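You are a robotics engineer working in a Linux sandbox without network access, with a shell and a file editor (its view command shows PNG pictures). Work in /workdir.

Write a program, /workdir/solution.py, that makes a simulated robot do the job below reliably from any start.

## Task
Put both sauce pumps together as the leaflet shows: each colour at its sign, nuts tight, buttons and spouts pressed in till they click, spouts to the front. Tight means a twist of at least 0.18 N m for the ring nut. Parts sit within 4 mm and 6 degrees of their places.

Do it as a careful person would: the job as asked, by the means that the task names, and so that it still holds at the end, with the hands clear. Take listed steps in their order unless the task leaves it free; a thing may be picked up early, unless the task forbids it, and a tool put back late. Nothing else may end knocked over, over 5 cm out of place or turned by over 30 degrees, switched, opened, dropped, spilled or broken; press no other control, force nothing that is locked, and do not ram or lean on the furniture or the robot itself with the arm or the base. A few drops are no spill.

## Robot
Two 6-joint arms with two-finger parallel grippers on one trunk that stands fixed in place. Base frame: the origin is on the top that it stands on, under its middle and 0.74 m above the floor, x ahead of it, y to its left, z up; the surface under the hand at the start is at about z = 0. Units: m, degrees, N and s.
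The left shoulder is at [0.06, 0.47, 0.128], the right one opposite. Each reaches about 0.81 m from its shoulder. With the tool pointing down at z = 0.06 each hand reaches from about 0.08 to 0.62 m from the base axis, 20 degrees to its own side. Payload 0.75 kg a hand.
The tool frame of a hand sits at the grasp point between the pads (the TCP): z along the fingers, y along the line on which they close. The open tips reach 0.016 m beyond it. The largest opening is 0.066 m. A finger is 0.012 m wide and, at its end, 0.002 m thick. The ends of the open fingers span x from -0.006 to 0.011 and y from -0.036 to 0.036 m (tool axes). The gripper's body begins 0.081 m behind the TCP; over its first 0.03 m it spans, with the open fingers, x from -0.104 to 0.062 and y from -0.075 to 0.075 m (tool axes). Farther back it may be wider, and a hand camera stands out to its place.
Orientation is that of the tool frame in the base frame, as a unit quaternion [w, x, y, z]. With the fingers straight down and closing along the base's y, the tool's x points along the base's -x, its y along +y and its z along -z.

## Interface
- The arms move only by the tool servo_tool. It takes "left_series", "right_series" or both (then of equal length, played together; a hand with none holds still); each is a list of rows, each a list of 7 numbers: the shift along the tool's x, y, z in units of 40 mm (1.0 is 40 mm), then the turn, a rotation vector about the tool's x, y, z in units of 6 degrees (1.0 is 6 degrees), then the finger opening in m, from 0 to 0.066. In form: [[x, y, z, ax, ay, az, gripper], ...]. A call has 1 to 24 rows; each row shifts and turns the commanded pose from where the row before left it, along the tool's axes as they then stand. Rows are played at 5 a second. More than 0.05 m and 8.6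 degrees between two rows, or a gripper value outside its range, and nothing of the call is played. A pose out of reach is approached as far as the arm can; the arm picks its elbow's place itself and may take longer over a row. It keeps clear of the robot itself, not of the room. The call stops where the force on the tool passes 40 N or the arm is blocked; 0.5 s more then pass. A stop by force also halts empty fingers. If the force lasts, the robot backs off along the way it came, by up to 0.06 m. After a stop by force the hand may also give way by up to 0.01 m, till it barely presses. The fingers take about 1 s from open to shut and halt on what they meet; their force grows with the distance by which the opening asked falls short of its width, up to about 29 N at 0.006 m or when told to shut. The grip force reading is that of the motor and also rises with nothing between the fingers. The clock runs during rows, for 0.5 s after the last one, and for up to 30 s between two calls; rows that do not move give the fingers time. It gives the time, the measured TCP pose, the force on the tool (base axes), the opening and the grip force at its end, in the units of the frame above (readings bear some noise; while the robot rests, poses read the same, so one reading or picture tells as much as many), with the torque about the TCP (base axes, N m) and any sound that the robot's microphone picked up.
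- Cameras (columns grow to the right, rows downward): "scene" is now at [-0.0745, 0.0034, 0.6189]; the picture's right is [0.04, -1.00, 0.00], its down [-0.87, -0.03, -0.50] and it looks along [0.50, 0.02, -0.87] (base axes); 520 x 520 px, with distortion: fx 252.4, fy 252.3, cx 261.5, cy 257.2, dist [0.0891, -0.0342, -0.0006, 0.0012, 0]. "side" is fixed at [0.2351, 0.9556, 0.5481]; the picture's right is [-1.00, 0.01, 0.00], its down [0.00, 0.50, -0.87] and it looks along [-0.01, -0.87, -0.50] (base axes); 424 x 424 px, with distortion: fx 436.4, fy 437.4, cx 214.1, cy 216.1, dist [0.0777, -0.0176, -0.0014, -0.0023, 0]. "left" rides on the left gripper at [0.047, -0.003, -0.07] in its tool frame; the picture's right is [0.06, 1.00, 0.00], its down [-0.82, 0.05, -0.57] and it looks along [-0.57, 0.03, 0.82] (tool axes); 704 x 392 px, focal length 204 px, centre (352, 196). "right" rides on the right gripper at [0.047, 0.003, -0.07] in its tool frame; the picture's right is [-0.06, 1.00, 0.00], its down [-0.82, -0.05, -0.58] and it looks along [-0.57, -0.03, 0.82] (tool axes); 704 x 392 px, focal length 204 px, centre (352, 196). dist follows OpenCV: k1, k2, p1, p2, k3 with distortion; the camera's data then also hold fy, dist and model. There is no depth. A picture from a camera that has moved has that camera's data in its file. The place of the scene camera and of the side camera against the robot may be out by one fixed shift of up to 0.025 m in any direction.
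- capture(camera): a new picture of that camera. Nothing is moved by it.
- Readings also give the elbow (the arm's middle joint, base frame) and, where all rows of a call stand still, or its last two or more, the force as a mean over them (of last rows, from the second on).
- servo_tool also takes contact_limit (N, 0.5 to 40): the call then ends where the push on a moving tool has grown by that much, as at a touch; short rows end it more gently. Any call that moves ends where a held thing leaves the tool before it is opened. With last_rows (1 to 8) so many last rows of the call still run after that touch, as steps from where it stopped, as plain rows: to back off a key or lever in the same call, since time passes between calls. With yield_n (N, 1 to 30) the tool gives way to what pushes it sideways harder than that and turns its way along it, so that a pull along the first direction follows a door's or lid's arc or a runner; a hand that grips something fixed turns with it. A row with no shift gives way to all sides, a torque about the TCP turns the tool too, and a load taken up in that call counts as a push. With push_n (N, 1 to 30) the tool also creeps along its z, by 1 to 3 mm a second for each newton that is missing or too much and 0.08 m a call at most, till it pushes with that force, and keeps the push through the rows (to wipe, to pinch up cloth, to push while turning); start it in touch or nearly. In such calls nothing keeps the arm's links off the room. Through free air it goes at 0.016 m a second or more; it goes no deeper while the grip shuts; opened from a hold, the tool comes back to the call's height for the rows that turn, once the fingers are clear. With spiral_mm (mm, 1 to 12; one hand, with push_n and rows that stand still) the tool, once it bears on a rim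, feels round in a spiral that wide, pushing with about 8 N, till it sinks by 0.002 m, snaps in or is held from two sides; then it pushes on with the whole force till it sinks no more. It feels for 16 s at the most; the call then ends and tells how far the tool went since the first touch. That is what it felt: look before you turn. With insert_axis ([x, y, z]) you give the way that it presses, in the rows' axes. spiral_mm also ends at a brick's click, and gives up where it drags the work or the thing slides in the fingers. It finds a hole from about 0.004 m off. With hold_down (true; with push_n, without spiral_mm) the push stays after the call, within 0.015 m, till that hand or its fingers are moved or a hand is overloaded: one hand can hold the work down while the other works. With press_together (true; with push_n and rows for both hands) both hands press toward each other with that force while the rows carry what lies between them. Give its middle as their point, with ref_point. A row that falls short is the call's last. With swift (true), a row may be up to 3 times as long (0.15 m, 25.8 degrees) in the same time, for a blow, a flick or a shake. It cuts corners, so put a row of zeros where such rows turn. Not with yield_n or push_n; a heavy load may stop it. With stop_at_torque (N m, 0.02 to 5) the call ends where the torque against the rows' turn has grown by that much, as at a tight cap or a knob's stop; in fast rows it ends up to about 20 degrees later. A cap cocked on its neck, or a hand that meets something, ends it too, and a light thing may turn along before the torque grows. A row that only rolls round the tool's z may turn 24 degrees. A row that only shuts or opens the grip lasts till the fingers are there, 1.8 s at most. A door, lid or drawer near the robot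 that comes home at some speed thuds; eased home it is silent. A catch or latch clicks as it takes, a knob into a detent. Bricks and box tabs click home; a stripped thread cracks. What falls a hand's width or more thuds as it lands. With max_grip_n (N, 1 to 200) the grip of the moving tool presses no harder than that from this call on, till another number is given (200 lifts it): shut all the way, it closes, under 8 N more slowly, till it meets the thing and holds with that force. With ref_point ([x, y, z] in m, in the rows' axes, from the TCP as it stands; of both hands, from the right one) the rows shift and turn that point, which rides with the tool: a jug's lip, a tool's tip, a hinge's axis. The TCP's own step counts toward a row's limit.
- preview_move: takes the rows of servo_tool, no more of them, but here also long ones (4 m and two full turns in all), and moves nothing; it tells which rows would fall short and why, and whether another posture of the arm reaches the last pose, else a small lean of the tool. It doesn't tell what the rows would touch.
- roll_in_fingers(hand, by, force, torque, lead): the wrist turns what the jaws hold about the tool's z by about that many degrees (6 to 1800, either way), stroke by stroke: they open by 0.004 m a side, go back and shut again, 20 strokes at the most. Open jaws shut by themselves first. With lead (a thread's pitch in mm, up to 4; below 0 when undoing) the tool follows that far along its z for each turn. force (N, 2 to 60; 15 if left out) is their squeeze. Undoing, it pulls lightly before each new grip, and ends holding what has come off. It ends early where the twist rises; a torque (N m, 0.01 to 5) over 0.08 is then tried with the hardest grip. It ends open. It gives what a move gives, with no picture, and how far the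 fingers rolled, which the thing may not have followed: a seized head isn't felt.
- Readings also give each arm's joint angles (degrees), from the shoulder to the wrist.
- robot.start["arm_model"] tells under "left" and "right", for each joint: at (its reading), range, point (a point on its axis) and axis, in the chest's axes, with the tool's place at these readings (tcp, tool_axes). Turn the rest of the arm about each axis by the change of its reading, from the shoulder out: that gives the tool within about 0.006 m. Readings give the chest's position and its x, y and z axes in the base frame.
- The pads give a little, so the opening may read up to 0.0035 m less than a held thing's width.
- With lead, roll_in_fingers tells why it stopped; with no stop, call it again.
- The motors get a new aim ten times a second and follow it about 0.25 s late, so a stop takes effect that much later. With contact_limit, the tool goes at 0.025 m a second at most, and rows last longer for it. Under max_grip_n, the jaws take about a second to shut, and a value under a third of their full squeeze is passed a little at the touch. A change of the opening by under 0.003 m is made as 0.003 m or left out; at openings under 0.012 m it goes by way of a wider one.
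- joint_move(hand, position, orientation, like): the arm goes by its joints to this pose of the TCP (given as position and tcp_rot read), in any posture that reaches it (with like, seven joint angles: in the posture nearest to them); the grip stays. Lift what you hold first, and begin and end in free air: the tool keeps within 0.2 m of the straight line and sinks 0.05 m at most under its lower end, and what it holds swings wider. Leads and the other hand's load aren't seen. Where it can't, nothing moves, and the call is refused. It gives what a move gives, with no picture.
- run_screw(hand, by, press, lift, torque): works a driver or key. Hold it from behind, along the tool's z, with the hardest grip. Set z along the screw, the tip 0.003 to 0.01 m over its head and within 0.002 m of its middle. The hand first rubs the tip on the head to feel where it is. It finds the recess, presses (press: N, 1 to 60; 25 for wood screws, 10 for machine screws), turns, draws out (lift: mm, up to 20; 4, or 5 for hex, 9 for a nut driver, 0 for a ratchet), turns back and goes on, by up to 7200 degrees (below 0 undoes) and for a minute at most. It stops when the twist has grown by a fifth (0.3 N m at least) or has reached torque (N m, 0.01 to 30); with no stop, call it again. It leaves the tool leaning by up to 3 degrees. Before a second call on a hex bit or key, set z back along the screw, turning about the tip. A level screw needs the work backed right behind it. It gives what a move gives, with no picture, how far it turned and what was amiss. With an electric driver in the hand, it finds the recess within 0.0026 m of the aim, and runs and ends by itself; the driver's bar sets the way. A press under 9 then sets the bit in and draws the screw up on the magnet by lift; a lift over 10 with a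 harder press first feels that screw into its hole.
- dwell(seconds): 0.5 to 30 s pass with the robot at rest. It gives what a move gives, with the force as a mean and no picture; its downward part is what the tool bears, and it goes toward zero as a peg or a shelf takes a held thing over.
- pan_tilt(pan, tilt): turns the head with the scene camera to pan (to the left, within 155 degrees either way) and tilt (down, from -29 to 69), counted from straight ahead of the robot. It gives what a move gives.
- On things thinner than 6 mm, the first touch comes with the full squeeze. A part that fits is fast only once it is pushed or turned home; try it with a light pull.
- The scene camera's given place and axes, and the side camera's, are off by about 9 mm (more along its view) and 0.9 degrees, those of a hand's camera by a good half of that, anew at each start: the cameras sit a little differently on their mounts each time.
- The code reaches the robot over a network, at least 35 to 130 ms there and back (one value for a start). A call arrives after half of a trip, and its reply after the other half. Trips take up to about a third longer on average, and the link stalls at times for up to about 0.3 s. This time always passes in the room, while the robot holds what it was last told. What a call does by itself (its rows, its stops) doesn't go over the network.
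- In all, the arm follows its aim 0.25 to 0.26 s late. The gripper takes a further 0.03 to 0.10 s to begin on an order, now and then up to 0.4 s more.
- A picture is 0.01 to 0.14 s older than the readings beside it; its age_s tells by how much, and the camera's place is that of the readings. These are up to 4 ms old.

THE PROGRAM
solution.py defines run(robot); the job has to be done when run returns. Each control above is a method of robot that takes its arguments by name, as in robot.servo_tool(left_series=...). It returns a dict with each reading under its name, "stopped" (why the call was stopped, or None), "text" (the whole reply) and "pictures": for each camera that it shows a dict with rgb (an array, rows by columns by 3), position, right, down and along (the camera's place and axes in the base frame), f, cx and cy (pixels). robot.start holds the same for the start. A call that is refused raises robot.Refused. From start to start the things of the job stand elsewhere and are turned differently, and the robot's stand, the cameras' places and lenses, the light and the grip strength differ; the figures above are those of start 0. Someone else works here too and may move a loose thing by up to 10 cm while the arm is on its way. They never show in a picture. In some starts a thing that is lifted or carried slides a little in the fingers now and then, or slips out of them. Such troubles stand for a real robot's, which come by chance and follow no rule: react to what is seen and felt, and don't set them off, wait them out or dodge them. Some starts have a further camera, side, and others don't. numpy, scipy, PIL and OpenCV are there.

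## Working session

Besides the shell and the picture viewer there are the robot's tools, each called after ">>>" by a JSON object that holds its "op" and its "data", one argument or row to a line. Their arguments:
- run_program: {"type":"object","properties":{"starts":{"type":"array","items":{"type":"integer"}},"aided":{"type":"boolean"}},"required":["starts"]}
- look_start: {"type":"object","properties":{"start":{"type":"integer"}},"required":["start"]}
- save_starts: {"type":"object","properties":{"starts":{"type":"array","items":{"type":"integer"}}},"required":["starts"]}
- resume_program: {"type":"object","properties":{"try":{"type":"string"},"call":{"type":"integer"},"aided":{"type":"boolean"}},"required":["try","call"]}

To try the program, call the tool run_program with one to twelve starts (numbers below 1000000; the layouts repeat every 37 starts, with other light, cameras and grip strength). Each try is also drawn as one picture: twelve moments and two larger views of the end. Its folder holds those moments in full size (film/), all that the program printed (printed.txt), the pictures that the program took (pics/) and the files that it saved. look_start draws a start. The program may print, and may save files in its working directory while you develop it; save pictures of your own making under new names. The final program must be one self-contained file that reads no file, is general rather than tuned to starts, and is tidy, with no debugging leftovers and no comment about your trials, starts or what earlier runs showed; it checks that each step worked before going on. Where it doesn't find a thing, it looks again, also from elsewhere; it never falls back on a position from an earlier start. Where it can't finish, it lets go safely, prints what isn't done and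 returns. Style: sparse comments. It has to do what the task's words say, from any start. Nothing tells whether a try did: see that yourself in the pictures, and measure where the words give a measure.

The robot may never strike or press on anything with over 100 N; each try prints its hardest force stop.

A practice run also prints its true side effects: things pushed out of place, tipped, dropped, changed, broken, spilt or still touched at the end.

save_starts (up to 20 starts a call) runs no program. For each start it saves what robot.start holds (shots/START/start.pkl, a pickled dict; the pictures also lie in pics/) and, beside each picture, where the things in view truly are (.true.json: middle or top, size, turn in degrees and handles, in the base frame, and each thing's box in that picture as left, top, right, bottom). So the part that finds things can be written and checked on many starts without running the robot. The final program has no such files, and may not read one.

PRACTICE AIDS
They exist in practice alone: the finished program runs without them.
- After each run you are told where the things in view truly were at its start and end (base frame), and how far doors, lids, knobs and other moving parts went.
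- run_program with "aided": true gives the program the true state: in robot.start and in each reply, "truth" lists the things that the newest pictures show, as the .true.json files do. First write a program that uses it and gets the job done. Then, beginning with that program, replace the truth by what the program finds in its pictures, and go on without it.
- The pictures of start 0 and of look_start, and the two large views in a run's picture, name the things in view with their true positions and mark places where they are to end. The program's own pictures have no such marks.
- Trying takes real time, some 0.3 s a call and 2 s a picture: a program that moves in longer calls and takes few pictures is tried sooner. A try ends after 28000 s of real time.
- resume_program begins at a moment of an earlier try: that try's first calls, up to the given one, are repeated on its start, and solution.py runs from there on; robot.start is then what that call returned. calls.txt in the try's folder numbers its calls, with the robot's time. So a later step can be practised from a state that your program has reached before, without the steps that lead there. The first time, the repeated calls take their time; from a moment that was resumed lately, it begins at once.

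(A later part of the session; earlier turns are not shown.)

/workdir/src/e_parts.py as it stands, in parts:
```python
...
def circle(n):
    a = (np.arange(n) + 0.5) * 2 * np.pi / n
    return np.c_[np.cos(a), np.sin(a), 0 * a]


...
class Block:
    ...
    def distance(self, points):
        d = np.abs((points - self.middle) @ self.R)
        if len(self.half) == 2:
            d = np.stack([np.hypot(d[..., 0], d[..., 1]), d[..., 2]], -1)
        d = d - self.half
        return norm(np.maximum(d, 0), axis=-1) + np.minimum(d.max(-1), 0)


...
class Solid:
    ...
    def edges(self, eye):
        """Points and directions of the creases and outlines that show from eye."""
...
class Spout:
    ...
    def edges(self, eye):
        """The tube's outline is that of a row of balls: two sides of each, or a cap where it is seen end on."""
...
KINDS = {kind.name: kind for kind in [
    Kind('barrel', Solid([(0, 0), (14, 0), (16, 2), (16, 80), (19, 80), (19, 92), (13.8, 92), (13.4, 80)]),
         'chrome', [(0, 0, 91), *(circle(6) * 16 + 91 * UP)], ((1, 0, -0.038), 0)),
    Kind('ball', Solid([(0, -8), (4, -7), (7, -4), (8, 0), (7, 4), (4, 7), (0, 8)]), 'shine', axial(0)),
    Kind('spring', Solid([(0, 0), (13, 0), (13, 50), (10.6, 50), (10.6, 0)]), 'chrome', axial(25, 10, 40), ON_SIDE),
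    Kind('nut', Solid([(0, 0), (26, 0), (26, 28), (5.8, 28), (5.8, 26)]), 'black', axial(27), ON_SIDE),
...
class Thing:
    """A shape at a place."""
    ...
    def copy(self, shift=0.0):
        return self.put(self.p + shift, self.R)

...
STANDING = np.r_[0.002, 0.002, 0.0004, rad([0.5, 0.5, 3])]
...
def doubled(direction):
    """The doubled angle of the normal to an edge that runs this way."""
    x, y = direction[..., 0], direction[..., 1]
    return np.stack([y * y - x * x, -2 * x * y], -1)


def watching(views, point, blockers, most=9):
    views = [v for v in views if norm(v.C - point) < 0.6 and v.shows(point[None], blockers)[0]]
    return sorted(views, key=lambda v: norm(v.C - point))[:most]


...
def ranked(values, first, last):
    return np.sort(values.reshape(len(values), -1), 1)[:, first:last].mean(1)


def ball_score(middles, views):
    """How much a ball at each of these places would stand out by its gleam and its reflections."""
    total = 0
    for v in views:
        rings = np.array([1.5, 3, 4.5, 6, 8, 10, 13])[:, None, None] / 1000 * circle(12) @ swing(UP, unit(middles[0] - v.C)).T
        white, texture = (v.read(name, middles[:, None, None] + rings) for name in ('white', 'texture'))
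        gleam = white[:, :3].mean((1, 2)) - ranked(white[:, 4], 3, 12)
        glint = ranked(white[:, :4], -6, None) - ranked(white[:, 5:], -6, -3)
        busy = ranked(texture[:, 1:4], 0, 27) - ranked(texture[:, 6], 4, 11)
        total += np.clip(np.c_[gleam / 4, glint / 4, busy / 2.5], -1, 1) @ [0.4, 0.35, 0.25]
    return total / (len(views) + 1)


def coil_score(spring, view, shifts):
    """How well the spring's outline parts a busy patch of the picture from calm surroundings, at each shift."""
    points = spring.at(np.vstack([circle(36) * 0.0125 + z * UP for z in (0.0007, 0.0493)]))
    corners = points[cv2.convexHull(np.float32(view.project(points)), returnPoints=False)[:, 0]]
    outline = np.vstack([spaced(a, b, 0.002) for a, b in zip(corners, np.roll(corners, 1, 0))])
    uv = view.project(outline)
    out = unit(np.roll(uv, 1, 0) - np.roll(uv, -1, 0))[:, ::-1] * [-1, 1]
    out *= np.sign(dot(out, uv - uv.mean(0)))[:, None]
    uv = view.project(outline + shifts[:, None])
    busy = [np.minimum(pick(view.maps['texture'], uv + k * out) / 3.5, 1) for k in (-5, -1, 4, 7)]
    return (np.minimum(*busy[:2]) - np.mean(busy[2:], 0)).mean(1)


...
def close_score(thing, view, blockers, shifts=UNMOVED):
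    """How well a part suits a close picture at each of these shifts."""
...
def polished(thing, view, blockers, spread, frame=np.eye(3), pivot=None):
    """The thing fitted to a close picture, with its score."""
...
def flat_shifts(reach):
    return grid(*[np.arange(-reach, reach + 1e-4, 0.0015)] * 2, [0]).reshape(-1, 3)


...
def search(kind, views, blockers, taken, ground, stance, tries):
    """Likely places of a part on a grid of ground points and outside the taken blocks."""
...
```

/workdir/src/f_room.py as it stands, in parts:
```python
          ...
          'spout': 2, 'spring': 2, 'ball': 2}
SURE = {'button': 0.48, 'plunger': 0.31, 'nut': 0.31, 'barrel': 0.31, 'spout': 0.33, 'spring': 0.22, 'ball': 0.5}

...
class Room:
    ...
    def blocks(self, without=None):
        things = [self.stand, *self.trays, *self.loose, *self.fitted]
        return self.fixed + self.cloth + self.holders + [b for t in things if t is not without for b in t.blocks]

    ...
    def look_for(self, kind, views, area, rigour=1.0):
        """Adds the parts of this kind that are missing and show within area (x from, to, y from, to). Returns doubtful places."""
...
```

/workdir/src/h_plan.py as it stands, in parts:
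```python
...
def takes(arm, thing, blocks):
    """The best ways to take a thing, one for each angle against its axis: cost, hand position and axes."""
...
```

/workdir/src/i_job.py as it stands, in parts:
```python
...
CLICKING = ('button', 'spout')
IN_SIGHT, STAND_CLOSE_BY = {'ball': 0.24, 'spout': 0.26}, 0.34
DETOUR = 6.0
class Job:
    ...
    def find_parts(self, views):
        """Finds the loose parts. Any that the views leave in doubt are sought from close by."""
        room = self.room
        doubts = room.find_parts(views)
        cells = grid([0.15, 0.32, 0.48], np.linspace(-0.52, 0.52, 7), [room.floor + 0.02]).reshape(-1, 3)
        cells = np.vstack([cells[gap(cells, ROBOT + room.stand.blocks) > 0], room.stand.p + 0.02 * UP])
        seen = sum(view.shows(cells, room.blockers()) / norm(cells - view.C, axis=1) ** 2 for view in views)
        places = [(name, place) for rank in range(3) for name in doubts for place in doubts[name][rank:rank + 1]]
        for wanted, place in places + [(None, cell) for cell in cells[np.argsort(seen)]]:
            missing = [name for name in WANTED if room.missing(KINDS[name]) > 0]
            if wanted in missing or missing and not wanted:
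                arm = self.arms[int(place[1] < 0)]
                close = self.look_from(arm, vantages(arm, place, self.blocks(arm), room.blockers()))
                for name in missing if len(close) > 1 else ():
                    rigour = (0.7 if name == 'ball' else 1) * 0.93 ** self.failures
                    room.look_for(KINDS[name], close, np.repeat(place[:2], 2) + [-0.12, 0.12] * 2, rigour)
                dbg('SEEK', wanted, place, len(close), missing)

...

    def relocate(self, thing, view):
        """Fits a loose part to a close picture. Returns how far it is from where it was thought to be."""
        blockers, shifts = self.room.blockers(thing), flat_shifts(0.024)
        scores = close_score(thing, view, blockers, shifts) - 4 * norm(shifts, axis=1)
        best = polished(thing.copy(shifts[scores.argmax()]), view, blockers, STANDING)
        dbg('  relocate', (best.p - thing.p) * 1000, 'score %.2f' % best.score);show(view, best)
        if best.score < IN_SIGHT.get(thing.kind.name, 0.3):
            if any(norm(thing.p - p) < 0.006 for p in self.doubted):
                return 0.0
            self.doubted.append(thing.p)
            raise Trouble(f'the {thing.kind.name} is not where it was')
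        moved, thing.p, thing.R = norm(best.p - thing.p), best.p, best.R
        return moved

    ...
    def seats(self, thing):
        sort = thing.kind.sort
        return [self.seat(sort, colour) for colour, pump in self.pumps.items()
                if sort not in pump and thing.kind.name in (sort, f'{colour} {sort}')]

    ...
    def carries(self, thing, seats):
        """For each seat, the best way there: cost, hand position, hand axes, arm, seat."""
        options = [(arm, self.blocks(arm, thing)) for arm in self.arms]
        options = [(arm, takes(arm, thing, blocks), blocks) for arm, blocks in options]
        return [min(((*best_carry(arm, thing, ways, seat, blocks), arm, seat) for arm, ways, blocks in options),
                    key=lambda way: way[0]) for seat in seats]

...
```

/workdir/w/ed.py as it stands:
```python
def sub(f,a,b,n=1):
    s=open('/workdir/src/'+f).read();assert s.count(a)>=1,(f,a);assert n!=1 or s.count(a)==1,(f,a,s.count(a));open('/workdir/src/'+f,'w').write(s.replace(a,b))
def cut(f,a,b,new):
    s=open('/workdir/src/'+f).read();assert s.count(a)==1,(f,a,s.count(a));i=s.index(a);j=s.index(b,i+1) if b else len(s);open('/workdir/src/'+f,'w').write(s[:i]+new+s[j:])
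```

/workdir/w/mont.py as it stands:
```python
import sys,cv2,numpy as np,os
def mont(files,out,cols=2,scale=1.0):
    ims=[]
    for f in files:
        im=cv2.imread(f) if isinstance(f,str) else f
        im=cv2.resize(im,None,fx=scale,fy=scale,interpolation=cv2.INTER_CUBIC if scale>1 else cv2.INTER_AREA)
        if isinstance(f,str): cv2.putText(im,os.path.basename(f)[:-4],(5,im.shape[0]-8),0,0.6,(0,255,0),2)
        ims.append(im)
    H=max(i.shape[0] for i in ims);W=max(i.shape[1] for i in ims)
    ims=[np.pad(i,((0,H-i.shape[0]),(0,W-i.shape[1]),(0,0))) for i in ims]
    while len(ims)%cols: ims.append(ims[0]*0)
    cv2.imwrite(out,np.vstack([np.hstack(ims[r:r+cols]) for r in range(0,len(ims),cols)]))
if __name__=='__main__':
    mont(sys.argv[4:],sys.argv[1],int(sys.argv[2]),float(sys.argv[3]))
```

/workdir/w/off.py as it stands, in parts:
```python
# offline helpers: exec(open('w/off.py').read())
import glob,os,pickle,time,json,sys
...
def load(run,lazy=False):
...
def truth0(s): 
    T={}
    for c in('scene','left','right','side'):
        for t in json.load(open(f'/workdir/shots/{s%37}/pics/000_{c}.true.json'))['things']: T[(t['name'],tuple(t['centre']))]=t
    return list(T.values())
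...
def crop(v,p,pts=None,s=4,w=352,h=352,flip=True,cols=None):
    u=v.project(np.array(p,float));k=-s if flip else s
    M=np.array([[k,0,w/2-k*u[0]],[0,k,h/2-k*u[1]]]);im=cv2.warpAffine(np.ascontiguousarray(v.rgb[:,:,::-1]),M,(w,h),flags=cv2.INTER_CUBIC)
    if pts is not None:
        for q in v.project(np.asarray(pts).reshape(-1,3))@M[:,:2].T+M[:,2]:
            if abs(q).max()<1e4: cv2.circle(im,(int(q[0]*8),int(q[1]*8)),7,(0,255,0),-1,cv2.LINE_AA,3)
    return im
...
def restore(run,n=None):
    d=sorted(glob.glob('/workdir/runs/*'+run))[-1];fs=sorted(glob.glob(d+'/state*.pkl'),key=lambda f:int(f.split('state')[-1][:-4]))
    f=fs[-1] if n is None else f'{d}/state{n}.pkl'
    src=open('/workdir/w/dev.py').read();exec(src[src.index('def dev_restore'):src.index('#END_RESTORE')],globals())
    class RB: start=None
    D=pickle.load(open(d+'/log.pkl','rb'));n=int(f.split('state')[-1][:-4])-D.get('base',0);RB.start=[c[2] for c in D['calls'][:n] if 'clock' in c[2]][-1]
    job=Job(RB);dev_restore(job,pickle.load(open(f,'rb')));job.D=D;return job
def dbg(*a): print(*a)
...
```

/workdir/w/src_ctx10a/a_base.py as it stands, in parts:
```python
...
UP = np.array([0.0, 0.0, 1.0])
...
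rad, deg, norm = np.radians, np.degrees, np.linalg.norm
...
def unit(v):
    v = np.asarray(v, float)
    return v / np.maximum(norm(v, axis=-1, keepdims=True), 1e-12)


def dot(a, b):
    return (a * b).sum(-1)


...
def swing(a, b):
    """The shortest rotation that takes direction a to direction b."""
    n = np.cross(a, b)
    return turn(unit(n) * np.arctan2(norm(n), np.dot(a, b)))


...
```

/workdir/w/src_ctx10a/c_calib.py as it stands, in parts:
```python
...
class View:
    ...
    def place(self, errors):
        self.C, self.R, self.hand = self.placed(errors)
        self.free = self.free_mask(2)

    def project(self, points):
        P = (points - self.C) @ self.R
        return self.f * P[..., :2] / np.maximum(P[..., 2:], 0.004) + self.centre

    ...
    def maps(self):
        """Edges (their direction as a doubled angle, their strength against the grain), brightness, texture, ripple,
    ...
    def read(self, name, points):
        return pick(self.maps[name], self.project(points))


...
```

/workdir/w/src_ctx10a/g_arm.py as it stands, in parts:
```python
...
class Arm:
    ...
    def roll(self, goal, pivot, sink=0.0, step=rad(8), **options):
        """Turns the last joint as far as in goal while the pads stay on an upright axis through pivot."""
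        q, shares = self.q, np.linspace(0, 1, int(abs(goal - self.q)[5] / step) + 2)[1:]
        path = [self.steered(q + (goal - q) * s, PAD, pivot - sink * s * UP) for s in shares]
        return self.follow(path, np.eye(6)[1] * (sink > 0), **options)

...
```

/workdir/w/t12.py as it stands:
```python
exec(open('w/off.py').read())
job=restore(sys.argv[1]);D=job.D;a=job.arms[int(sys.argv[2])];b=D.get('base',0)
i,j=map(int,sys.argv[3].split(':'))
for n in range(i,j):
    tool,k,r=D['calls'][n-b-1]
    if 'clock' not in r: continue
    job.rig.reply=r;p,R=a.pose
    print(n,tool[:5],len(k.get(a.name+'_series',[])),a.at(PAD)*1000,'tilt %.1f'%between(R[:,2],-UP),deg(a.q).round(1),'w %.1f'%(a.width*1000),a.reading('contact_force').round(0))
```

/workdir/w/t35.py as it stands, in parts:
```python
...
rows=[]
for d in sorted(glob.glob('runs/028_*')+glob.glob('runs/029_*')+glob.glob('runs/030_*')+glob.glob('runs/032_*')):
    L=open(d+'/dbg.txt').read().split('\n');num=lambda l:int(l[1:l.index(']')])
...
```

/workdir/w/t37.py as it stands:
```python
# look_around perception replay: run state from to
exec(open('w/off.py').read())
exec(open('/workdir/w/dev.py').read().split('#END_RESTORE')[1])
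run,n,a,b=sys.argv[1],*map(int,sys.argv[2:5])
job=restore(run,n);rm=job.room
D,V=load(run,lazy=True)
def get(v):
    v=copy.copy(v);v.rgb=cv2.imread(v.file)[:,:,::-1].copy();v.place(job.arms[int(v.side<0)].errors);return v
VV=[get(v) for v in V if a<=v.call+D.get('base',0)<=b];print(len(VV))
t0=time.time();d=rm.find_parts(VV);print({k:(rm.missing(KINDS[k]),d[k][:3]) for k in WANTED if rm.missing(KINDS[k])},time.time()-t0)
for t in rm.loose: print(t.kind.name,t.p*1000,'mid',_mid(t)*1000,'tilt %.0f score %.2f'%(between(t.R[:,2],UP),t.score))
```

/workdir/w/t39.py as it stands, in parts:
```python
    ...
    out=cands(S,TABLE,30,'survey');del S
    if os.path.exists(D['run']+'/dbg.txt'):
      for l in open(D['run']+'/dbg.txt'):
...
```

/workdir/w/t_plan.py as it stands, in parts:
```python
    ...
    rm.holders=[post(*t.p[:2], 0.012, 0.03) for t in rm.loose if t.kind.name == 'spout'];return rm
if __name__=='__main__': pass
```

```bash
cd /workdir; export OMP_NUM_THREADS=1; sleep 20; cat > w/t40.py <<'X'
exec(open('w/off.py').read())
C=[c for f in sorted(glob.glob('w/balls/*.pkl')) for c in pickle.load(open(f,'rb')) if c['S']]
for c in C: c['y']=c['d']<0.008 or (c['nb']==1 and c['score']>0.6)
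# keep the best candidate per true ball; drop near misses
C=[c for c in C if (c['y'] and not any(o['y'] and o is not c and o['run']==c['run'] and o['tag']==c['tag'] and norm(o['p']-c['p'])<0.02 and o['score']>c['score'] and o['tag']=='survey' for o in C)) or (not c['y'] and c['d']>0.02)]
def feats(S):
    A=np.array([s[0] for s in S]);w,t,l,e=A[:,0],A[:,1],A[:,2],A[:,3]  # radii .01,1.5,3,4.5,6,7,8,9,10,13
    F={}
    F['gleam']=(w[:,1:4].mean((1,2))-ranked(w[:,6],3,12))/4
    F['glint']=(ranked(w[:,1:5],-6,None)-ranked(w[:,8:],-6,-3))/4
    F['busy']=(ranked(t[:,2:5],0,27)-ranked(t[:,9],4,11))/2.5
    F['busy2']=(ranked(t[:,2:7],0,45)-ranked(t[:,9],2,10))/2.5
    F['rim']=l[:,5:8].max(1).mean(1)
    F['rimlow']=ranked(l[:,5:8].max(1),0,8)
    F['rim8']=l[:,6].mean(1)
    F['inner']=(ranked(w[:,1:5],-6,None)-ranked(w[:,1:6],0,24))/5
    F['dome']=(w[:,1:4].mean((1,2))-w[:,4:6].mean((1,2)))/3
    F['peak']=(ranked(w[:,1:5],-4,None)-13)/3
    F['glintmed']=(ranked(w[:,1:5],-6,None)-ranked(w[:,9],3,9))/4
    F['outline']=np.abs(l[:,9]).mean(1)
    F['diff']=ranked(np.abs(w[:,2:6]-w[:,9:]).max(1),0,9)/4
    F['centre']=(t[:,:3].mean((1,2))-ranked(t[:,9],4,11))/2.5
    return {k:np.clip(v,-1,1) for k,v in F.items()}
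for c in C: c['F']=feats(c['S'])
K=list(C[0]['F']);X=np.array([[c['F'][k].sum()/(len(c['S'])+1) for k in K] for c in C]);y=np.array([c['y'] for c in C]);close=np.array([c['tag']=='close' for c in C])
print(len(C),y.sum(),(y&close).sum())
def rep(name,s):
    print('%-28s'%name,'pos',np.sort(s[y&~close])[[0,1,2,4,8,30]],'neg',np.sort(s[~y&~close])[[-1,-2,-3,-5,-10]],'| close pos',np.sort(s[y&close])[:3],'neg',np.sort(s[~y&close])[[-1,-2,-4]])
if __name__=='__main__':
  for i,k in enumerate(K): rep(k,X[:,i])
  rep('old',X[:,:3]@[.4,.35,.25])
  from scipy.optimize import minimize
  def train(cols,lam=0.02):
    f=lambda w:(np.where(y,5,1)*np.logaddexp(0,-(2*y-1)*(X[:,cols]@w[1:]+w[0]))).sum()+lam*(w[1:]**2).sum()
    o=minimize(f,np.zeros(len(cols)+1));return o.fun,o.x
  cols=[]
  for n in range(5):
    b=min(((train(cols+[i]),i) for i in range(len(K)) if i not in cols),key=lambda r:r[0][0]);cols.append(b[1]);w=b[0][1]
    print([K[i] for i in cols],w[1:]/w[1:].sum(),'%.1f'%b[0][0]);rep('',X[:,cols]@w[1:]/w[1:].sum())
X
python3 w/t40.py
```

```text
1605 100 21
gleam                        pos [0.17 0.19 0.22 0.26 0.36 0.54] neg [0.39 0.36 0.36 0.28 0.26] | close pos [-0.01  0.07  0.08] neg [0.59 0.34 0.3 ]
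glint                        pos [0.17 0.19 0.34 0.5  0.54 0.78] neg [0.4  0.39 0.37 0.37 0.34] | close pos [0.21 0.25 0.26] neg [0.63 0.5  0.48]
busy                         pos [0.39 0.41 0.47 0.53 0.55 0.77] neg [0.43 0.42 0.41 0.4  0.39] | close pos [0.17 0.26 0.27] neg [0.6  0.49 0.42]
busy2                        pos [0.51 0.52 0.53 0.55 0.59 0.78] neg [0.51 0.51 0.49 0.48 0.45] | close pos [0.24 0.24 0.27] neg [0.59 0.56 0.4 ]
rim                          pos [0.2  0.21 0.22 0.24 0.27 0.38] neg [0.21 0.19 0.19 0.18 0.16] | close pos [0.13 0.2  0.23] neg [0.27 0.27 0.22]
rimlow                       pos [0.06 0.08 0.08 0.09 0.14 0.27] neg [0.1  0.06 0.06 0.04 0.02] | close pos [0.06 0.09 0.13] neg [0.19 0.19 0.12]
rim8                         pos [0.09 0.09 0.1  0.12 0.18 0.27] neg [0.16 0.14 0.12 0.11 0.1 ] | close pos [0.09 0.11 0.12] neg [0.24 0.18 0.13]
inner                        pos [0.45 0.61 0.61 0.63 0.65 0.76] neg [0.84 0.81 0.77 0.76 0.72] | close pos [0.38 0.45 0.55] neg [0.72 0.68 0.67]
dome                         pos [0.32 0.32 0.35 0.37 0.46 0.69] neg [0.52 0.51 0.5  0.5  0.46] | close pos [0.2  0.25 0.28] neg [0.57 0.51 0.5 ]
peak                         pos [-0.19 -0.05 -0.01  0.03  0.1   0.28] neg [0.78 0.72 0.72 0.68 0.65] | close pos [-0.11  0.1   0.1 ] neg [0.6  0.6  0.55]
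glintmed                     pos [0.41 0.43 0.57 0.69 0.75 0.85] neg [0.89 0.89 0.85 0.83 0.8 ] | close pos [0.26 0.32 0.34] neg [0.74 0.72 0.7 ]
outline                      pos [0.14 0.15 0.15 0.16 0.19 0.24] neg [0.4  0.39 0.37 0.36 0.36] | close pos [0.12 0.12 0.14] neg [0.33 0.3  0.3 ]
diff                         pos [0.29 0.31 0.39 0.4  0.43 0.58] neg [0.53 0.51 0.5  0.49 0.48] | close pos [0.22 0.24 0.25] neg [0.59 0.54 0.5 ]
centre                       pos [0.42 0.45 0.5  0.55 0.57 0.77] neg [0.83 0.8  0.8  0.78 0.77] | close pos [0.24 0.38 0.44] neg [0.71 0.7  0.68]
old                          pos [0.35 0.35 0.4  0.45 0.5  0.68] neg [0.4  0.36 0.34 0.3  0.24] | close pos [0.23 0.23 0.24] neg [0.58 0.34 0.32]
['rimlow'] [1.] 91.8
                             pos [0.06 0.08 0.08 0.09 0.14 0.27] neg [0.1  0.06 0.06 0.04 0.02] | close pos [0.06 0.09 0.13] neg [0.19 0.19 0.12]
['rimlow', 'busy'] [0.67 0.33] 48.2
                             pos [0.21 0.22 0.24 0.26 0.31 0.43] neg [0.2  0.16 0.15 0.08 0.07] | close pos [0.13 0.15 0.2 ] neg [0.33 0.27 0.15]
['rimlow', 'busy', 'peak'] [0.62 0.27 0.11] 39.3
                             pos [0.23 0.25 0.26 0.26 0.29 0.42] neg [0.11 0.1  0.1  0.08 0.05] | close pos [0.12 0.13 0.19] neg [0.26 0.21 0.15]
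['rimlow', 'busy', 'peak', 'glint'] [0.44 0.27 0.11 0.18] 34.0
                             pos [0.27 0.29 0.34 0.35 0.38 0.5 ] neg [0.16 0.13 0.13 0.12 0.11] | close pos [0.17 0.18 0.25] neg [0.35 0.21 0.2 ]
['rimlow', 'busy', 'peak', 'glint', 'rim'] [0.29 0.23 0.1  0.15 0.24] 31.7
                             pos [0.28 0.3  0.33 0.34 0.37 0.49] neg [0.16 0.15 0.14 0.13 0.12] | close pos [0.17 0.19 0.26] neg [0.34 0.21 0.19]
```

```bash
cd /workdir; export OMP_NUM_THREADS=1; cat > w/t41.py <<'X'
__name__='x';exec(open('w/t40.py').read())
def comb(**w): return sum(v*X[:,K.index(k)] for k,v in w.items())
for w in (dict(rimlow=.5,busy=.3,glint=.2),dict(rim=.55,busy=.25,glint=.2),dict(rimlow=.45,busy=.27,glint=.18,peak=.1),dict(rim=.55,busy=.22,glint=.15,peak=.08),dict(rim=.55,busy=.25,glint=.1,gleam=.1),dict(rim=.6,busy2=.2,glint=.2)):
    rep(' '.join(w),comb(**w))
s=comb(rim=.55,busy=.25,glint=.2)
for i in sorted(np.flatnonzero(y),key=s.__getitem__)[:9]: print('pos',C[i]['run'],C[i]['tag'],C[i]['p'],len(C[i]['S']),'%.2f'%s[i],'d %.0f'%(C[i]['d']*1000),np.round([x[1] for x in C[i]['S']],2))
for i in sorted(np.flatnonzero(~y),key=s.__getitem__)[::-1][:8]: print('neg',C[i]['run'],C[i]['tag'],C[i]['p'],len(C[i]['S']),'%.2f'%s[i],C[i]['nb'],'%.3f'%C[i]['d'])
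X
python3 w/t41.py
```

```text
1605 100 21
rimlow busy glint            pos [0.25 0.27 0.33 0.33 0.38 0.52] neg [0.21 0.21 0.19 0.15 0.13] | close pos [0.17 0.21 0.22] neg [0.35 0.3  0.19]
rim busy glint               pos [0.31 0.33 0.38 0.38 0.43 0.55] neg [0.25 0.24 0.22 0.21 0.18] | close pos [0.2  0.26 0.26] neg [0.39 0.32 0.23]
rimlow busy glint peak       pos [0.27 0.29 0.34 0.35 0.38 0.49] neg [0.16 0.14 0.12 0.12 0.1 ] | close pos [0.17 0.18 0.25] neg [0.34 0.21 0.19]
rim busy glint peak          pos [0.32 0.34 0.37 0.37 0.41 0.51] neg [0.2  0.19 0.19 0.18 0.16] | close pos [0.19 0.22 0.28] neg [0.36 0.24 0.22]
rim busy glint gleam         pos [0.33 0.33 0.33 0.37 0.41 0.53] neg [0.25 0.25 0.21 0.19 0.17] | close pos [0.18 0.25 0.25] neg [0.39 0.3  0.21]
rim busy2 glint              pos [0.3  0.32 0.36 0.37 0.42 0.54] neg [0.26 0.25 0.22 0.21 0.19] | close pos [0.21 0.24 0.25] neg [0.4  0.29 0.25]
pos 032_start35 close [ 0.21 -0.4   0.01] 1 0.20 d 7 [0.3]
pos 034_start29 close [ 0.44 -0.39  0.01] 2 0.26 d 5 [0.24 0.32]
pos 034_start29 close [0.37 0.28 0.02] 2 0.26 d 4 [0.21 0.3 ]
pos 032_start35 survey [0.49 0.3  0.01] 9 0.31 d 3 [0.33 0.34 0.34 0.36 0.37 0.39 0.45 0.49 0.49]
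pos 034_start35 survey [0.49 0.3  0.01] 9 0.33 d 2 [0.33 0.34 0.34 0.36 0.37 0.39 0.45 0.49 0.49]
pos 034_start29 close [0.37 0.28 0.02] 2 0.33 d 4 [0.26 0.3 ]
pos 034_start29 close [0.37 0.28 0.02] 2 0.33 d 3 [0.26 0.27]
pos 032_start35 close [0.49 0.3  0.01] 3 0.33 d 3 [0.24 0.24 0.24]
pos 034_start35 close [0.49 0.3  0.01] 3 0.33 d 3 [0.24 0.24 0.24]
neg 030_start16 close [ 0.45 -0.43  0.01] 2 0.39 1 0.494
neg 028_start2 close [ 0.27 -0.36  0.02] 2 0.32 2 0.111
neg 009_start29 survey [0.03 0.68 0.01] 1 0.25 2 0.528
neg 009_start21 survey [ 0.03 -0.69  0.01] 1 0.24 2 0.446
neg 028_start2 close [ 0.37 -0.07  0.14] 1 0.24 2 0.260
neg 028_start7 close [ 0.46 -0.54  0.01] 3 0.23 2 0.371
neg 034_start29 close [0.19 0.06 0.13] 1 0.22 2 0.285
neg 009_start2 survey [0.3  0.2  0.02] 9 0.22 2 0.257
```

```bash
cd /workdir; export OMP_NUM_THREADS=1; cat > w/t42.py <<'X'
# ball relocate replay
exec(open('w/off.py').read())
import re
O=[]
for d in sorted(glob.glob('runs/028_*')+glob.glob('runs/029_*')+glob.glob('runs/030_*')+glob.glob('runs/032_*')+glob.glob('runs/034_*')):
    L=open(d+'/dbg.txt').read().split('\n');num=lambda l:int(l[1:l.index(']')])
    D,V=load(d,lazy=True);byc={v.call:v for v in V}
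    for i,l in enumerate(L):
        if ' take ' in l and ' ball ' in l and os.path.exists(f'{d}/state{num(l)}.pkl') and 'relocate' in L[i+1]:
            job=restore(os.path.basename(d),num(l));rm=job.room
            p=np.array(re.search(r'tilt \d+ \[(.*?)\]',l)[1].split(),float);t=min([t for t in rm.loose if t.kind.name=='ball'],key=lambda t:norm(t.p-p))
            v=copy.copy(byc[num(L[i+1])]);v.rgb=cv2.imread(v.file)[:,:,::-1].copy();v.place(job.arms[int(v.side<0)].errors)
            def rel(t):
                sh=flat_shifts(0.024);sc=close_score(t,v,[],sh)-4*norm(sh,axis=1);return polished(t.copy(sh[sc.argmax()]),v,[],STANDING)
            b=rel(t);away=max(rel(t.copy(np.array(s))).score for s in([.04,0,0],[0,.04,0],[-.04,0,0],[0,-.04,0]))
            O.append(np.r_[(b.p-t.p)[:2]*1000,b.score,away])
            if len(sys.argv)>1 and (norm(O[-1][:2])>1.7 or b.score<float(sys.argv[1])): print(d,O[-1],L[i+1][8:])
O=np.array(O);print(len(O),'rms',np.sqrt(np.median(O[:,:2]**2,0)),'score',np.sort(O[:,2])[[0,1,2,5,25]],'away',np.sort(O[:,3])[[-1,-2,-5,-10,-25]])
X
python3 w/t42.py; python3 - <<'X'
exec(open('/workdir/w/ed.py').read())
cut('e_parts.py','def ball_score','def coil_score','''def ball_score(middles, views):
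    """How much a ball at each of these places would stand out by its round outline, its reflections and its glint."""
    total = 0
    for v in views:
        out = circle(12) @ swing(UP, unit(middles[0] - v.C)).T
        rings = middles[:, None, None] + np.array([1.5, 3, 4.5, 6, 7, 8, 9, 10, 13])[:, None, None] / 1000 * out
        uv = v.project(rings[0, 5])
        rim = dot(v.read('lines', rings[:, 4:7]), doubled(unit(np.roll(uv, 1, 0) - np.roll(uv, -1, 0)))).max(1).mean(1)
        white, texture = v.read('white', rings), v.read('texture', rings)
        busy = ranked(texture[:, 1:4], 0, 27) - ranked(texture[:, 8], 4, 11)
        glint = ranked(white[:, :4], -6, None)
        signs = np.c_[rim, busy / 2.5, (glint - ranked(white[:, 7:], -6, -3)) / 4, (glint - 12.7) / 3]
        total += np.clip(signs, -1, 1) @ [0.55, 0.22, 0.15, 0.08]
    return total / (len(views) + 1)


''')
X
python3 w/t42.py 0.22
```

```text
54 rms [0.45 0.47] score [0.28 0.35 0.35 0.39 0.46] away [0.41 0.32 0.31 0.26 0.1 ]
runs/028_start10 [-0.08 -3.07  0.37  0.06] relocate [-0.    0.96 -0.01] score 0.46
runs/028_start10 [-0.8  -2.6   0.38  0.16] relocate [-0.77 -1.45  0.02] score 0.49
runs/028_start4 [-1.55 -1.39  0.35  0.02] relocate [-0.42 -0.49 -0.01] score 0.35
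runs/028_start6 [-2.21 -2.36  0.34  0.07] relocate [-0.85 -1.85  0.03] score 0.43
runs/028_start7 [-1.34 -1.44  0.37  0.08] relocate [ 0.5  -0.43  0.02] score 0.48
runs/029_start2 [ 1.08 -2.47  0.34  0.15] relocate [-0.14 -1.81 -0.01] score 0.40
runs/030_start14 [-0.9  -1.69  0.38  0.08] relocate [-0.35 -1.87  0.01] score 0.47
runs/030_start16 [-2.42  1.57  0.34  0.17] relocate [-0.68 -0.02 -0.01] score 0.47
runs/030_start9 [-1.9  -1.39  0.38  0.18] relocate [-0.64 -1.49 -0.  ] score 0.45
runs/032_start17 [-1.6   2.6   0.31  0.26] relocate [-1.47  2.76 -0.  ] score 0.39
runs/032_start19 [-1.59 -1.9   0.33  0.3 ] relocate [-0.07 -0.52 -0.  ] score 0.40
runs/032_start24 [-2.06 -0.96  0.39  0.17] relocate [-0.48 -0.68  0.01] score 0.46
runs/032_start26 [ 1.71 -1.07  0.36  0.18] relocate [0.64 0.03 0.  ] score 0.49
runs/032_start26 [-1.59 -1.11  0.34  0.15] relocate [ 0.08 -0.08  0.  ] score 0.42
runs/032_start33 [-3.5  -1.66  0.39  0.12] relocate [-3.   -0.38  0.  ] score 0.45
runs/032_start33 [-1.11 -2.98  0.43  0.04] relocate [-1.12 -3.31  0.01] score 0.48
runs/032_start45 [-0.46 -2.31  0.36 -0.02] relocate [-0.05 -1.39 -0.  ] score 0.47
runs/034_start11 [-1.83 -1.81  0.41  0.02] relocate [-0.53 -2.74 -0.01] score 0.50
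runs/034_start12 [-1.08 -1.54  0.38  0.05] relocate [-0.   -0.48  0.  ] score 0.49
runs/034_start12 [-1.43 -1.96  0.35  0.28] relocate [-0.26 -1.53 -0.  ] score 0.46
runs/034_start13 [ 1.62 -0.73  0.34  0.18] relocate [-0.12 -0.47  0.  ] score 0.44
runs/034_start18 [-4.07  2.22  0.38  0.24] relocate [-4.6   3.24  0.02] score 0.44
runs/034_start20 [-1.65 -1.21  0.39  0.06] relocate [ 0.9  -0.26 -0.  ] score 0.45
runs/034_start20 [-1.08 -1.57  0.38  0.19] relocate [-0.36 -0.33 -0.01] score 0.49
runs/034_start35 [ 1.95 -0.35  0.3   0.08] relocate [0.5  0.56 0.02] score 0.35
runs/034_start35 [ 0.6  -2.7   0.34  0.04] relocate [ 1.13 -2.12  0.  ] score 0.45
54 rms [0.88 1.16] score [0.3  0.3  0.31 0.33 0.37] away [0.3  0.29 0.24 0.18 0.08]
```

```bash
cd /workdir; export OMP_NUM_THREADS=1; cat > w/t43.py <<'X'
src=open('w/t42.py').read();a=src.index("            def rel(t)")
exec(src[:a]+"            T=v.truth['things'] if isinstance(v.truth,dict) else v.truth;c=min([np.array(x['centre']) for x in T if x['name']=='valve ball'],key=lambda c:norm(c-t.p));st=[x for x in truth0(int(d.split('start')[-1])) if x['name']=='sauce stand'][0];M={k:v.maps[k] for k in('white','texture','lines')};v.maps=M;v.rgb=None;O.append((v,t,c+rm.surveyed_stand.p-np.r_[st['centre'][:2],.1257]))\n")
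def make(W,rr):
  def f(middles, views):
    total = 0
    for v in views:
        out = circle(12) @ swing(UP, unit(middles[0] - v.C)).T
        rings = middles[:, None, None] + np.array([1.5, 3, 4.5, 6, *rr, 10, 13])[:, None, None] / 1000 * out
        uv = v.project(rings[0, 5])
        rim = dot(v.read('lines', rings[:, 4:7]), doubled(unit(np.roll(uv, 1, 0) - np.roll(uv, -1, 0)))).max(1).mean(1)
        white, texture = v.read('white', rings), v.read('texture', rings)
        busy = ranked(texture[:, 1:4], 0, 27) - ranked(texture[:, 8], 4, 11)
        glint = ranked(white[:, :4], -6, None);gleam = white[:, :3].mean((1, 2)) - ranked(white[:, 5], 3, 12)
        signs = np.c_[rim, busy / 2.5, (glint - ranked(white[:, 7:], -6, -3)) / 4, (glint - 12.7) / 3,gleam/4]
        total += np.clip(signs, -1, 1) @ W
    return total / (len(views) + 1)
  return f
for W,rr in (([0,.25,.35,0,.4],(7,8,9)),([.55,.22,.15,.08,0],(7,8,9)),([.55,.22,.15,.08,0],(7.5,8,8.5)),([.55,.22,.15,.08,0],(6.5,7.3,8)),([1,0,0,0,0],(7.5,8,8.5)),([.45,.22,.13,.06,.14],(7,8,9)),([.45,.22,.13,.06,.14],(7.5,8,8.5)),([.45,.22,.13,.06,.14],(6.7,7.5,8.3))):
    ball_score=make(W,rr);E=[]
    for v,t,c in O:
        sh=flat_shifts(0.024);sc=close_score(t,v,[],sh)-4*norm(sh,axis=1);b=polished(t.copy(sh[sc.argmax()]),v,[],STANDING)
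        l=unit((b.p-v.C)[:2]);E.append(np.r_[np.array([l,[-l[1],l[0]]])@(b.p-c)[:2]*1000,b.score])
    E=np.array(E);print(W,rr,'med',np.median(E,0),'mad',np.median(abs(E-np.median(E,0)),0),'min',E[:,2].min())
X
python3 w/t43.py; cat >> w/t41.py <<'X'
rep('mix',comb(rim=.45,busy=.22,glint=.13,peak=.06,gleam=.14))
X
python3 w/t41.py | tail -1
```

```text
[0, 0.25, 0.35, 0, 0.4] (7, 8, 9) med [0.55 0.32 0.46] mad [0.98 1.14 0.02] min 0.28079246580600736
[0.55, 0.22, 0.15, 0.08, 0] (7, 8, 9) med [ 0.17 -0.05  0.37] mad [0.96 0.82 0.02] min 0.2973520081780045
[0.55, 0.22, 0.15, 0.08, 0] (7.5, 8, 8.5) med [ 0.16 -0.22  0.35] mad [1.14 0.85 0.02] min 0.2719033186910558
[0.55, 0.22, 0.15, 0.08, 0] (6.5, 7.3, 8) med [0.6  0.33 0.38] mad [1.07 0.86 0.02] min 0.3043937820165384
[1, 0, 0, 0, 0] (7.5, 8, 8.5) med [ 0.04 -0.16  0.31] mad [1.11 0.87 0.03] min 0.21286300859077623
[0.45, 0.22, 0.13, 0.06, 0.14] (7, 8, 9) med [0.23 0.05 0.38] mad [1.12 0.86 0.02] min 0.26515117012889233
[0.45, 0.22, 0.13, 0.06, 0.14] (7.5, 8, 8.5) med [ 0.4  -0.06  0.36] mad [1.03 0.95 0.02] min 0.2674199168596055
[0.45, 0.22, 0.13, 0.06, 0.14] (6.7, 7.5, 8.3) med [0.47 0.12 0.39] mad [1.02 0.91 0.02] min 0.2933077196350713
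mix                          pos [0.33 0.35 0.36 0.39 0.41 0.53] neg [0.23 0.21 0.2  0.18 0.17] | close pos [0.19 0.25 0.26] neg [0.4  0.23 0.23]
```

```bash
cd /workdir; export OMP_NUM_THREADS=1; python3 - <<'X'
exec(open('/workdir/w/ed.py').read())
sub('f_room.py',"'spring': 0.22, 'ball': 0.5}","'spring': 0.22, 'ball': 0.27}")
sub('i_job.py',"{'ball': 0.24, 'spout': 0.26}","{'ball': 0.22, 'spout': 0.26}")
sub('i_job.py',"""                    rigour = (0.7 if name == 'ball' else 1) * 0.93 ** self.failures
                    room.look_for(KINDS[name], close, np.repeat(place[:2], 2) + [-0.12, 0.12] * 2, rigour)""",
"""                    room.look_for(KINDS[name], close, np.repeat(place[:2], 2) + [-0.12, 0.12] * 2, 0.95 ** self.failures)""")
X
cat > w/t44.py <<'X'
exec(open('w/off.py').read())
job=restore('034_start29',311);rm=job.room
k=KINDS['ball'];t=Thing(k.shape,[.372,.277,.0165],np.eye(3),k);rm.loose.append(t)
for arm in job.arms:
    bl=job.blocks(arm,t);w=takes(arm,t,bl);print(t.p,arm.name,[round(x[0],1) for x in w],'gap',[round(float(b.distance(t.p)),3) for b in bl if b.distance(t.p)<0.03])
print([w[0] for w in job.carries(t,job.seats(t))],[s.home for s in job.seats(t)])
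print([(round(x.p[0],3),round(x.p[1],3)) for x in rm.trays],[(b.middle,b.half) for b in rm.fixed[4:5]],len(rm.cloth),rm.floor)
X
python3 w/t44.py; python3 w/t37.py 034_start29 311 324 396
```

```text
[0.37 0.28 0.02] left [np.float64(0.7), np.float64(0.8), np.float64(0.8), np.float64(1.0), np.float64(1.0), np.float64(1.1), np.float64(1.2), np.float64(1.3), np.float64(1.4), np.float64(1.5), np.float64(1.6), np.float64(1.7), np.float64(1.8), np.float64(2.0), np.float64(2.3), np.float64(2.8)] gap [0.018, 0.01]
[0.37 0.28 0.02] right [] gap [0.018, 0.01]
[np.float64(1.3693646795263557)] [array([0.29, 0.06, 0.07])]
[(np.float64(0.357), np.float64(-0.263)), (np.float64(0.349), np.float64(0.279))] [(array([0.65, 0.4 , 0.05]), array([0.1 , 0.23, 0.22]))] 35 0.000795300061188553
31
{} 22.747087478637695
red button [294.15 280.67   9.86] mid [293.99 280.2   23.85] tilt 2 score 0.75
yellow button [ 304.33 -269.64    8.23] mid [ 304.15 -269.79   22.23] tilt 1 score 0.70
red plunger [ 205.8  -152.66    1.78] mid [ 205.67 -152.65   33.78] tilt 0 score 0.54
yellow plunger [240.68 380.41  12.54] mid [244.57 378.75  44.25] tilt 8 score 0.44
nut [300.67 339.03   8.08] mid [300.57 339.34  22.08] tilt 1 score 0.68
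nut [ 298.58 -191.99    7.68] mid [ 298.44 -192.18   21.68] tilt 1 score 0.50
spout [423.24 194.97   9.02] mid [387.89 194.48  45.07] tilt 1 score 0.49
spout [ 439.3  -346.06    5.98] mid [ 405.07 -348.48   43.03] tilt 1 score 0.48
spring [ 445.13 -217.08    9.03] mid [ 445.15 -217.06   34.03] tilt 0 score 0.41
spring [446.26 259.09   9.1 ] mid [445.82 259.47  34.09] tilt 1 score 0.32
ball [372.41 277.62  16.83] mid [372.41 277.62  16.83] tilt 0 score 0.43
```

```bash
cd /workdir; export OMP_NUM_THREADS=1; cat > w/t45.py <<'X'
exec(open('w/off.py').read())
ims=[]
for run,p in (('034_start18',[.384,-.378,.019]),('034_start12',[.226,.193,.019]),('034_start35',[.22,-.402,.019])):
    job=restore(run,int(sorted(int(f.split('state')[-1][:-4]) for f in glob.glob(f'runs/{run}/state*'))[0]));rm=job.room
    D,V=load(run,lazy=True)
    def get(v):
        v=copy.copy(v);v.rgb=cv2.imread(v.file)[:,:,::-1].copy();v.place(job.arms[int(v.side<0)].errors);return v
    t=min([t for t in rm.loose if t.kind.name=='ball'],key=lambda t:norm(t.p-p));print(t.p*1000,rm.floor,[(t.p-tr.p)@tr.R*1000 for tr in rm.trays])
    S=watching([get(v) for v in V if v.call<240],t.p,[])
    ims.append(np.hstack([crop(v,t.p,np.vstack([t.edges(v,[])[0]]+[tr.edges(v,[])[0] for tr in rm.trays]),4,300,240) for v in S[:4]]))
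cv2.imwrite('w/a.png',np.vstack(ims))
X
python3 w/t45.py; python3 w/t12.py 034_start18 1 125:141
```

```text
[ 381.49 -380.69    8.37] -0.0006308221386044088 [array([ 123.46, -103.91,    9.11]), array([  96.22, -690.45,    9.09])]
[224.82 194.4   17.21] 0.00021063652308803138 [array([-104.56,  515.44,   17.01]), array([-118.65,  -85.77,   17.12])]
[ 216.26 -401.85   14.42] -0.002580307067027221 [array([-117.35, -677.58,   17.04]), array([-120.16,  -88.29,   16.99])]
126 servo 7 [ 378.04 -378.94   48.46] tilt 7.7 [  19.9    0.3  124.7   -7.    49.7 -133.2] w 34.3 [ 2.  0. -2.]
127 servo 10 [ 379.48 -378.27   16.62] tilt 8.0 [  20.     4.4  127.2   -8.    42.8 -131.7] w 33.4 [-6.  0. 10.]
128 joint 0 [ 379.6  -378.14   16.95] tilt 8.0 [  20.     4.4  127.1   -7.9   42.8 -131.8] w 33.6 [-2.  0.  0.]
129 servo 4 [ 379.98 -377.81   16.6 ] tilt 8.2 [  20.1    4.5  127.2   -8.1   42.6 -131.5] w 34.6 [-9. -2. 13.]
130 servo 4 [ 380.33 -377.8    16.77] tilt 8.3 [  20.1    4.4  127.2   -8.3   42.5 -131.4] w 34.6 [-10.  -2.  13.]
131 servo 4 [ 380.62 -377.79   16.8 ] tilt 8.4 [  20.2    4.5  127.1   -8.6   42.6 -131.2] w 34.6 [-10.  -2.  12.]
132 servo 4 [ 380.75 -377.62   16.79] tilt 8.4 [  20.2    4.5  127.1   -8.5   42.6 -131.4] w 34.3 [-11.  -4.  12.]
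133 servo 4 [ 381.07 -377.23   16.83] tilt 8.4 [  20.4    4.6  126.9   -8.7   42.8 -131.3] w 33.8 [-9. -3.  9.]
134 servo 4 [ 381.13 -377.31   16.9 ] tilt 8.3 [  20.4    4.7  126.8   -8.7   43.  -131.4] w 34.1 [-5. -2.  9.]
135 joint 0 [ 381.25 -377.29   17.14] tilt 8.4 [  20.4    4.7  126.7   -8.7   43.  -131.5] w 34.1 [-2.  1.  2.]
136 servo 4 [ 381.36 -377.2    16.97] tilt 8.5 [  20.5    4.8  126.7   -9.    43.1 -131.4] w 33.8 [-9. -4.  8.]
137 servo 4 [ 381.56 -377.21   16.96] tilt 8.3 [  20.5    4.9  126.5   -9.    43.4 -131.3] w 33.8 [-8. -3. 10.]
138 servo 4 [ 381.51 -377.1    17.07] tilt 8.3 [  20.6    5.   126.3   -9.1   43.6 -131.3] w 34.1 [-6. -1.  8.]
139 servo 4 [ 381.69 -377.07   17.13] tilt 8.3 [  20.6    5.   126.2   -9.2   43.7 -131.2] w 34.1 [-7. -2. 10.]
140 servo 2 [ 382.54 -373.46   16.94] tilt 8.4 [  21.     5.2  126.1   -8.9   43.3 -131.1] w 0.0 [-3.  2.  6.]
```

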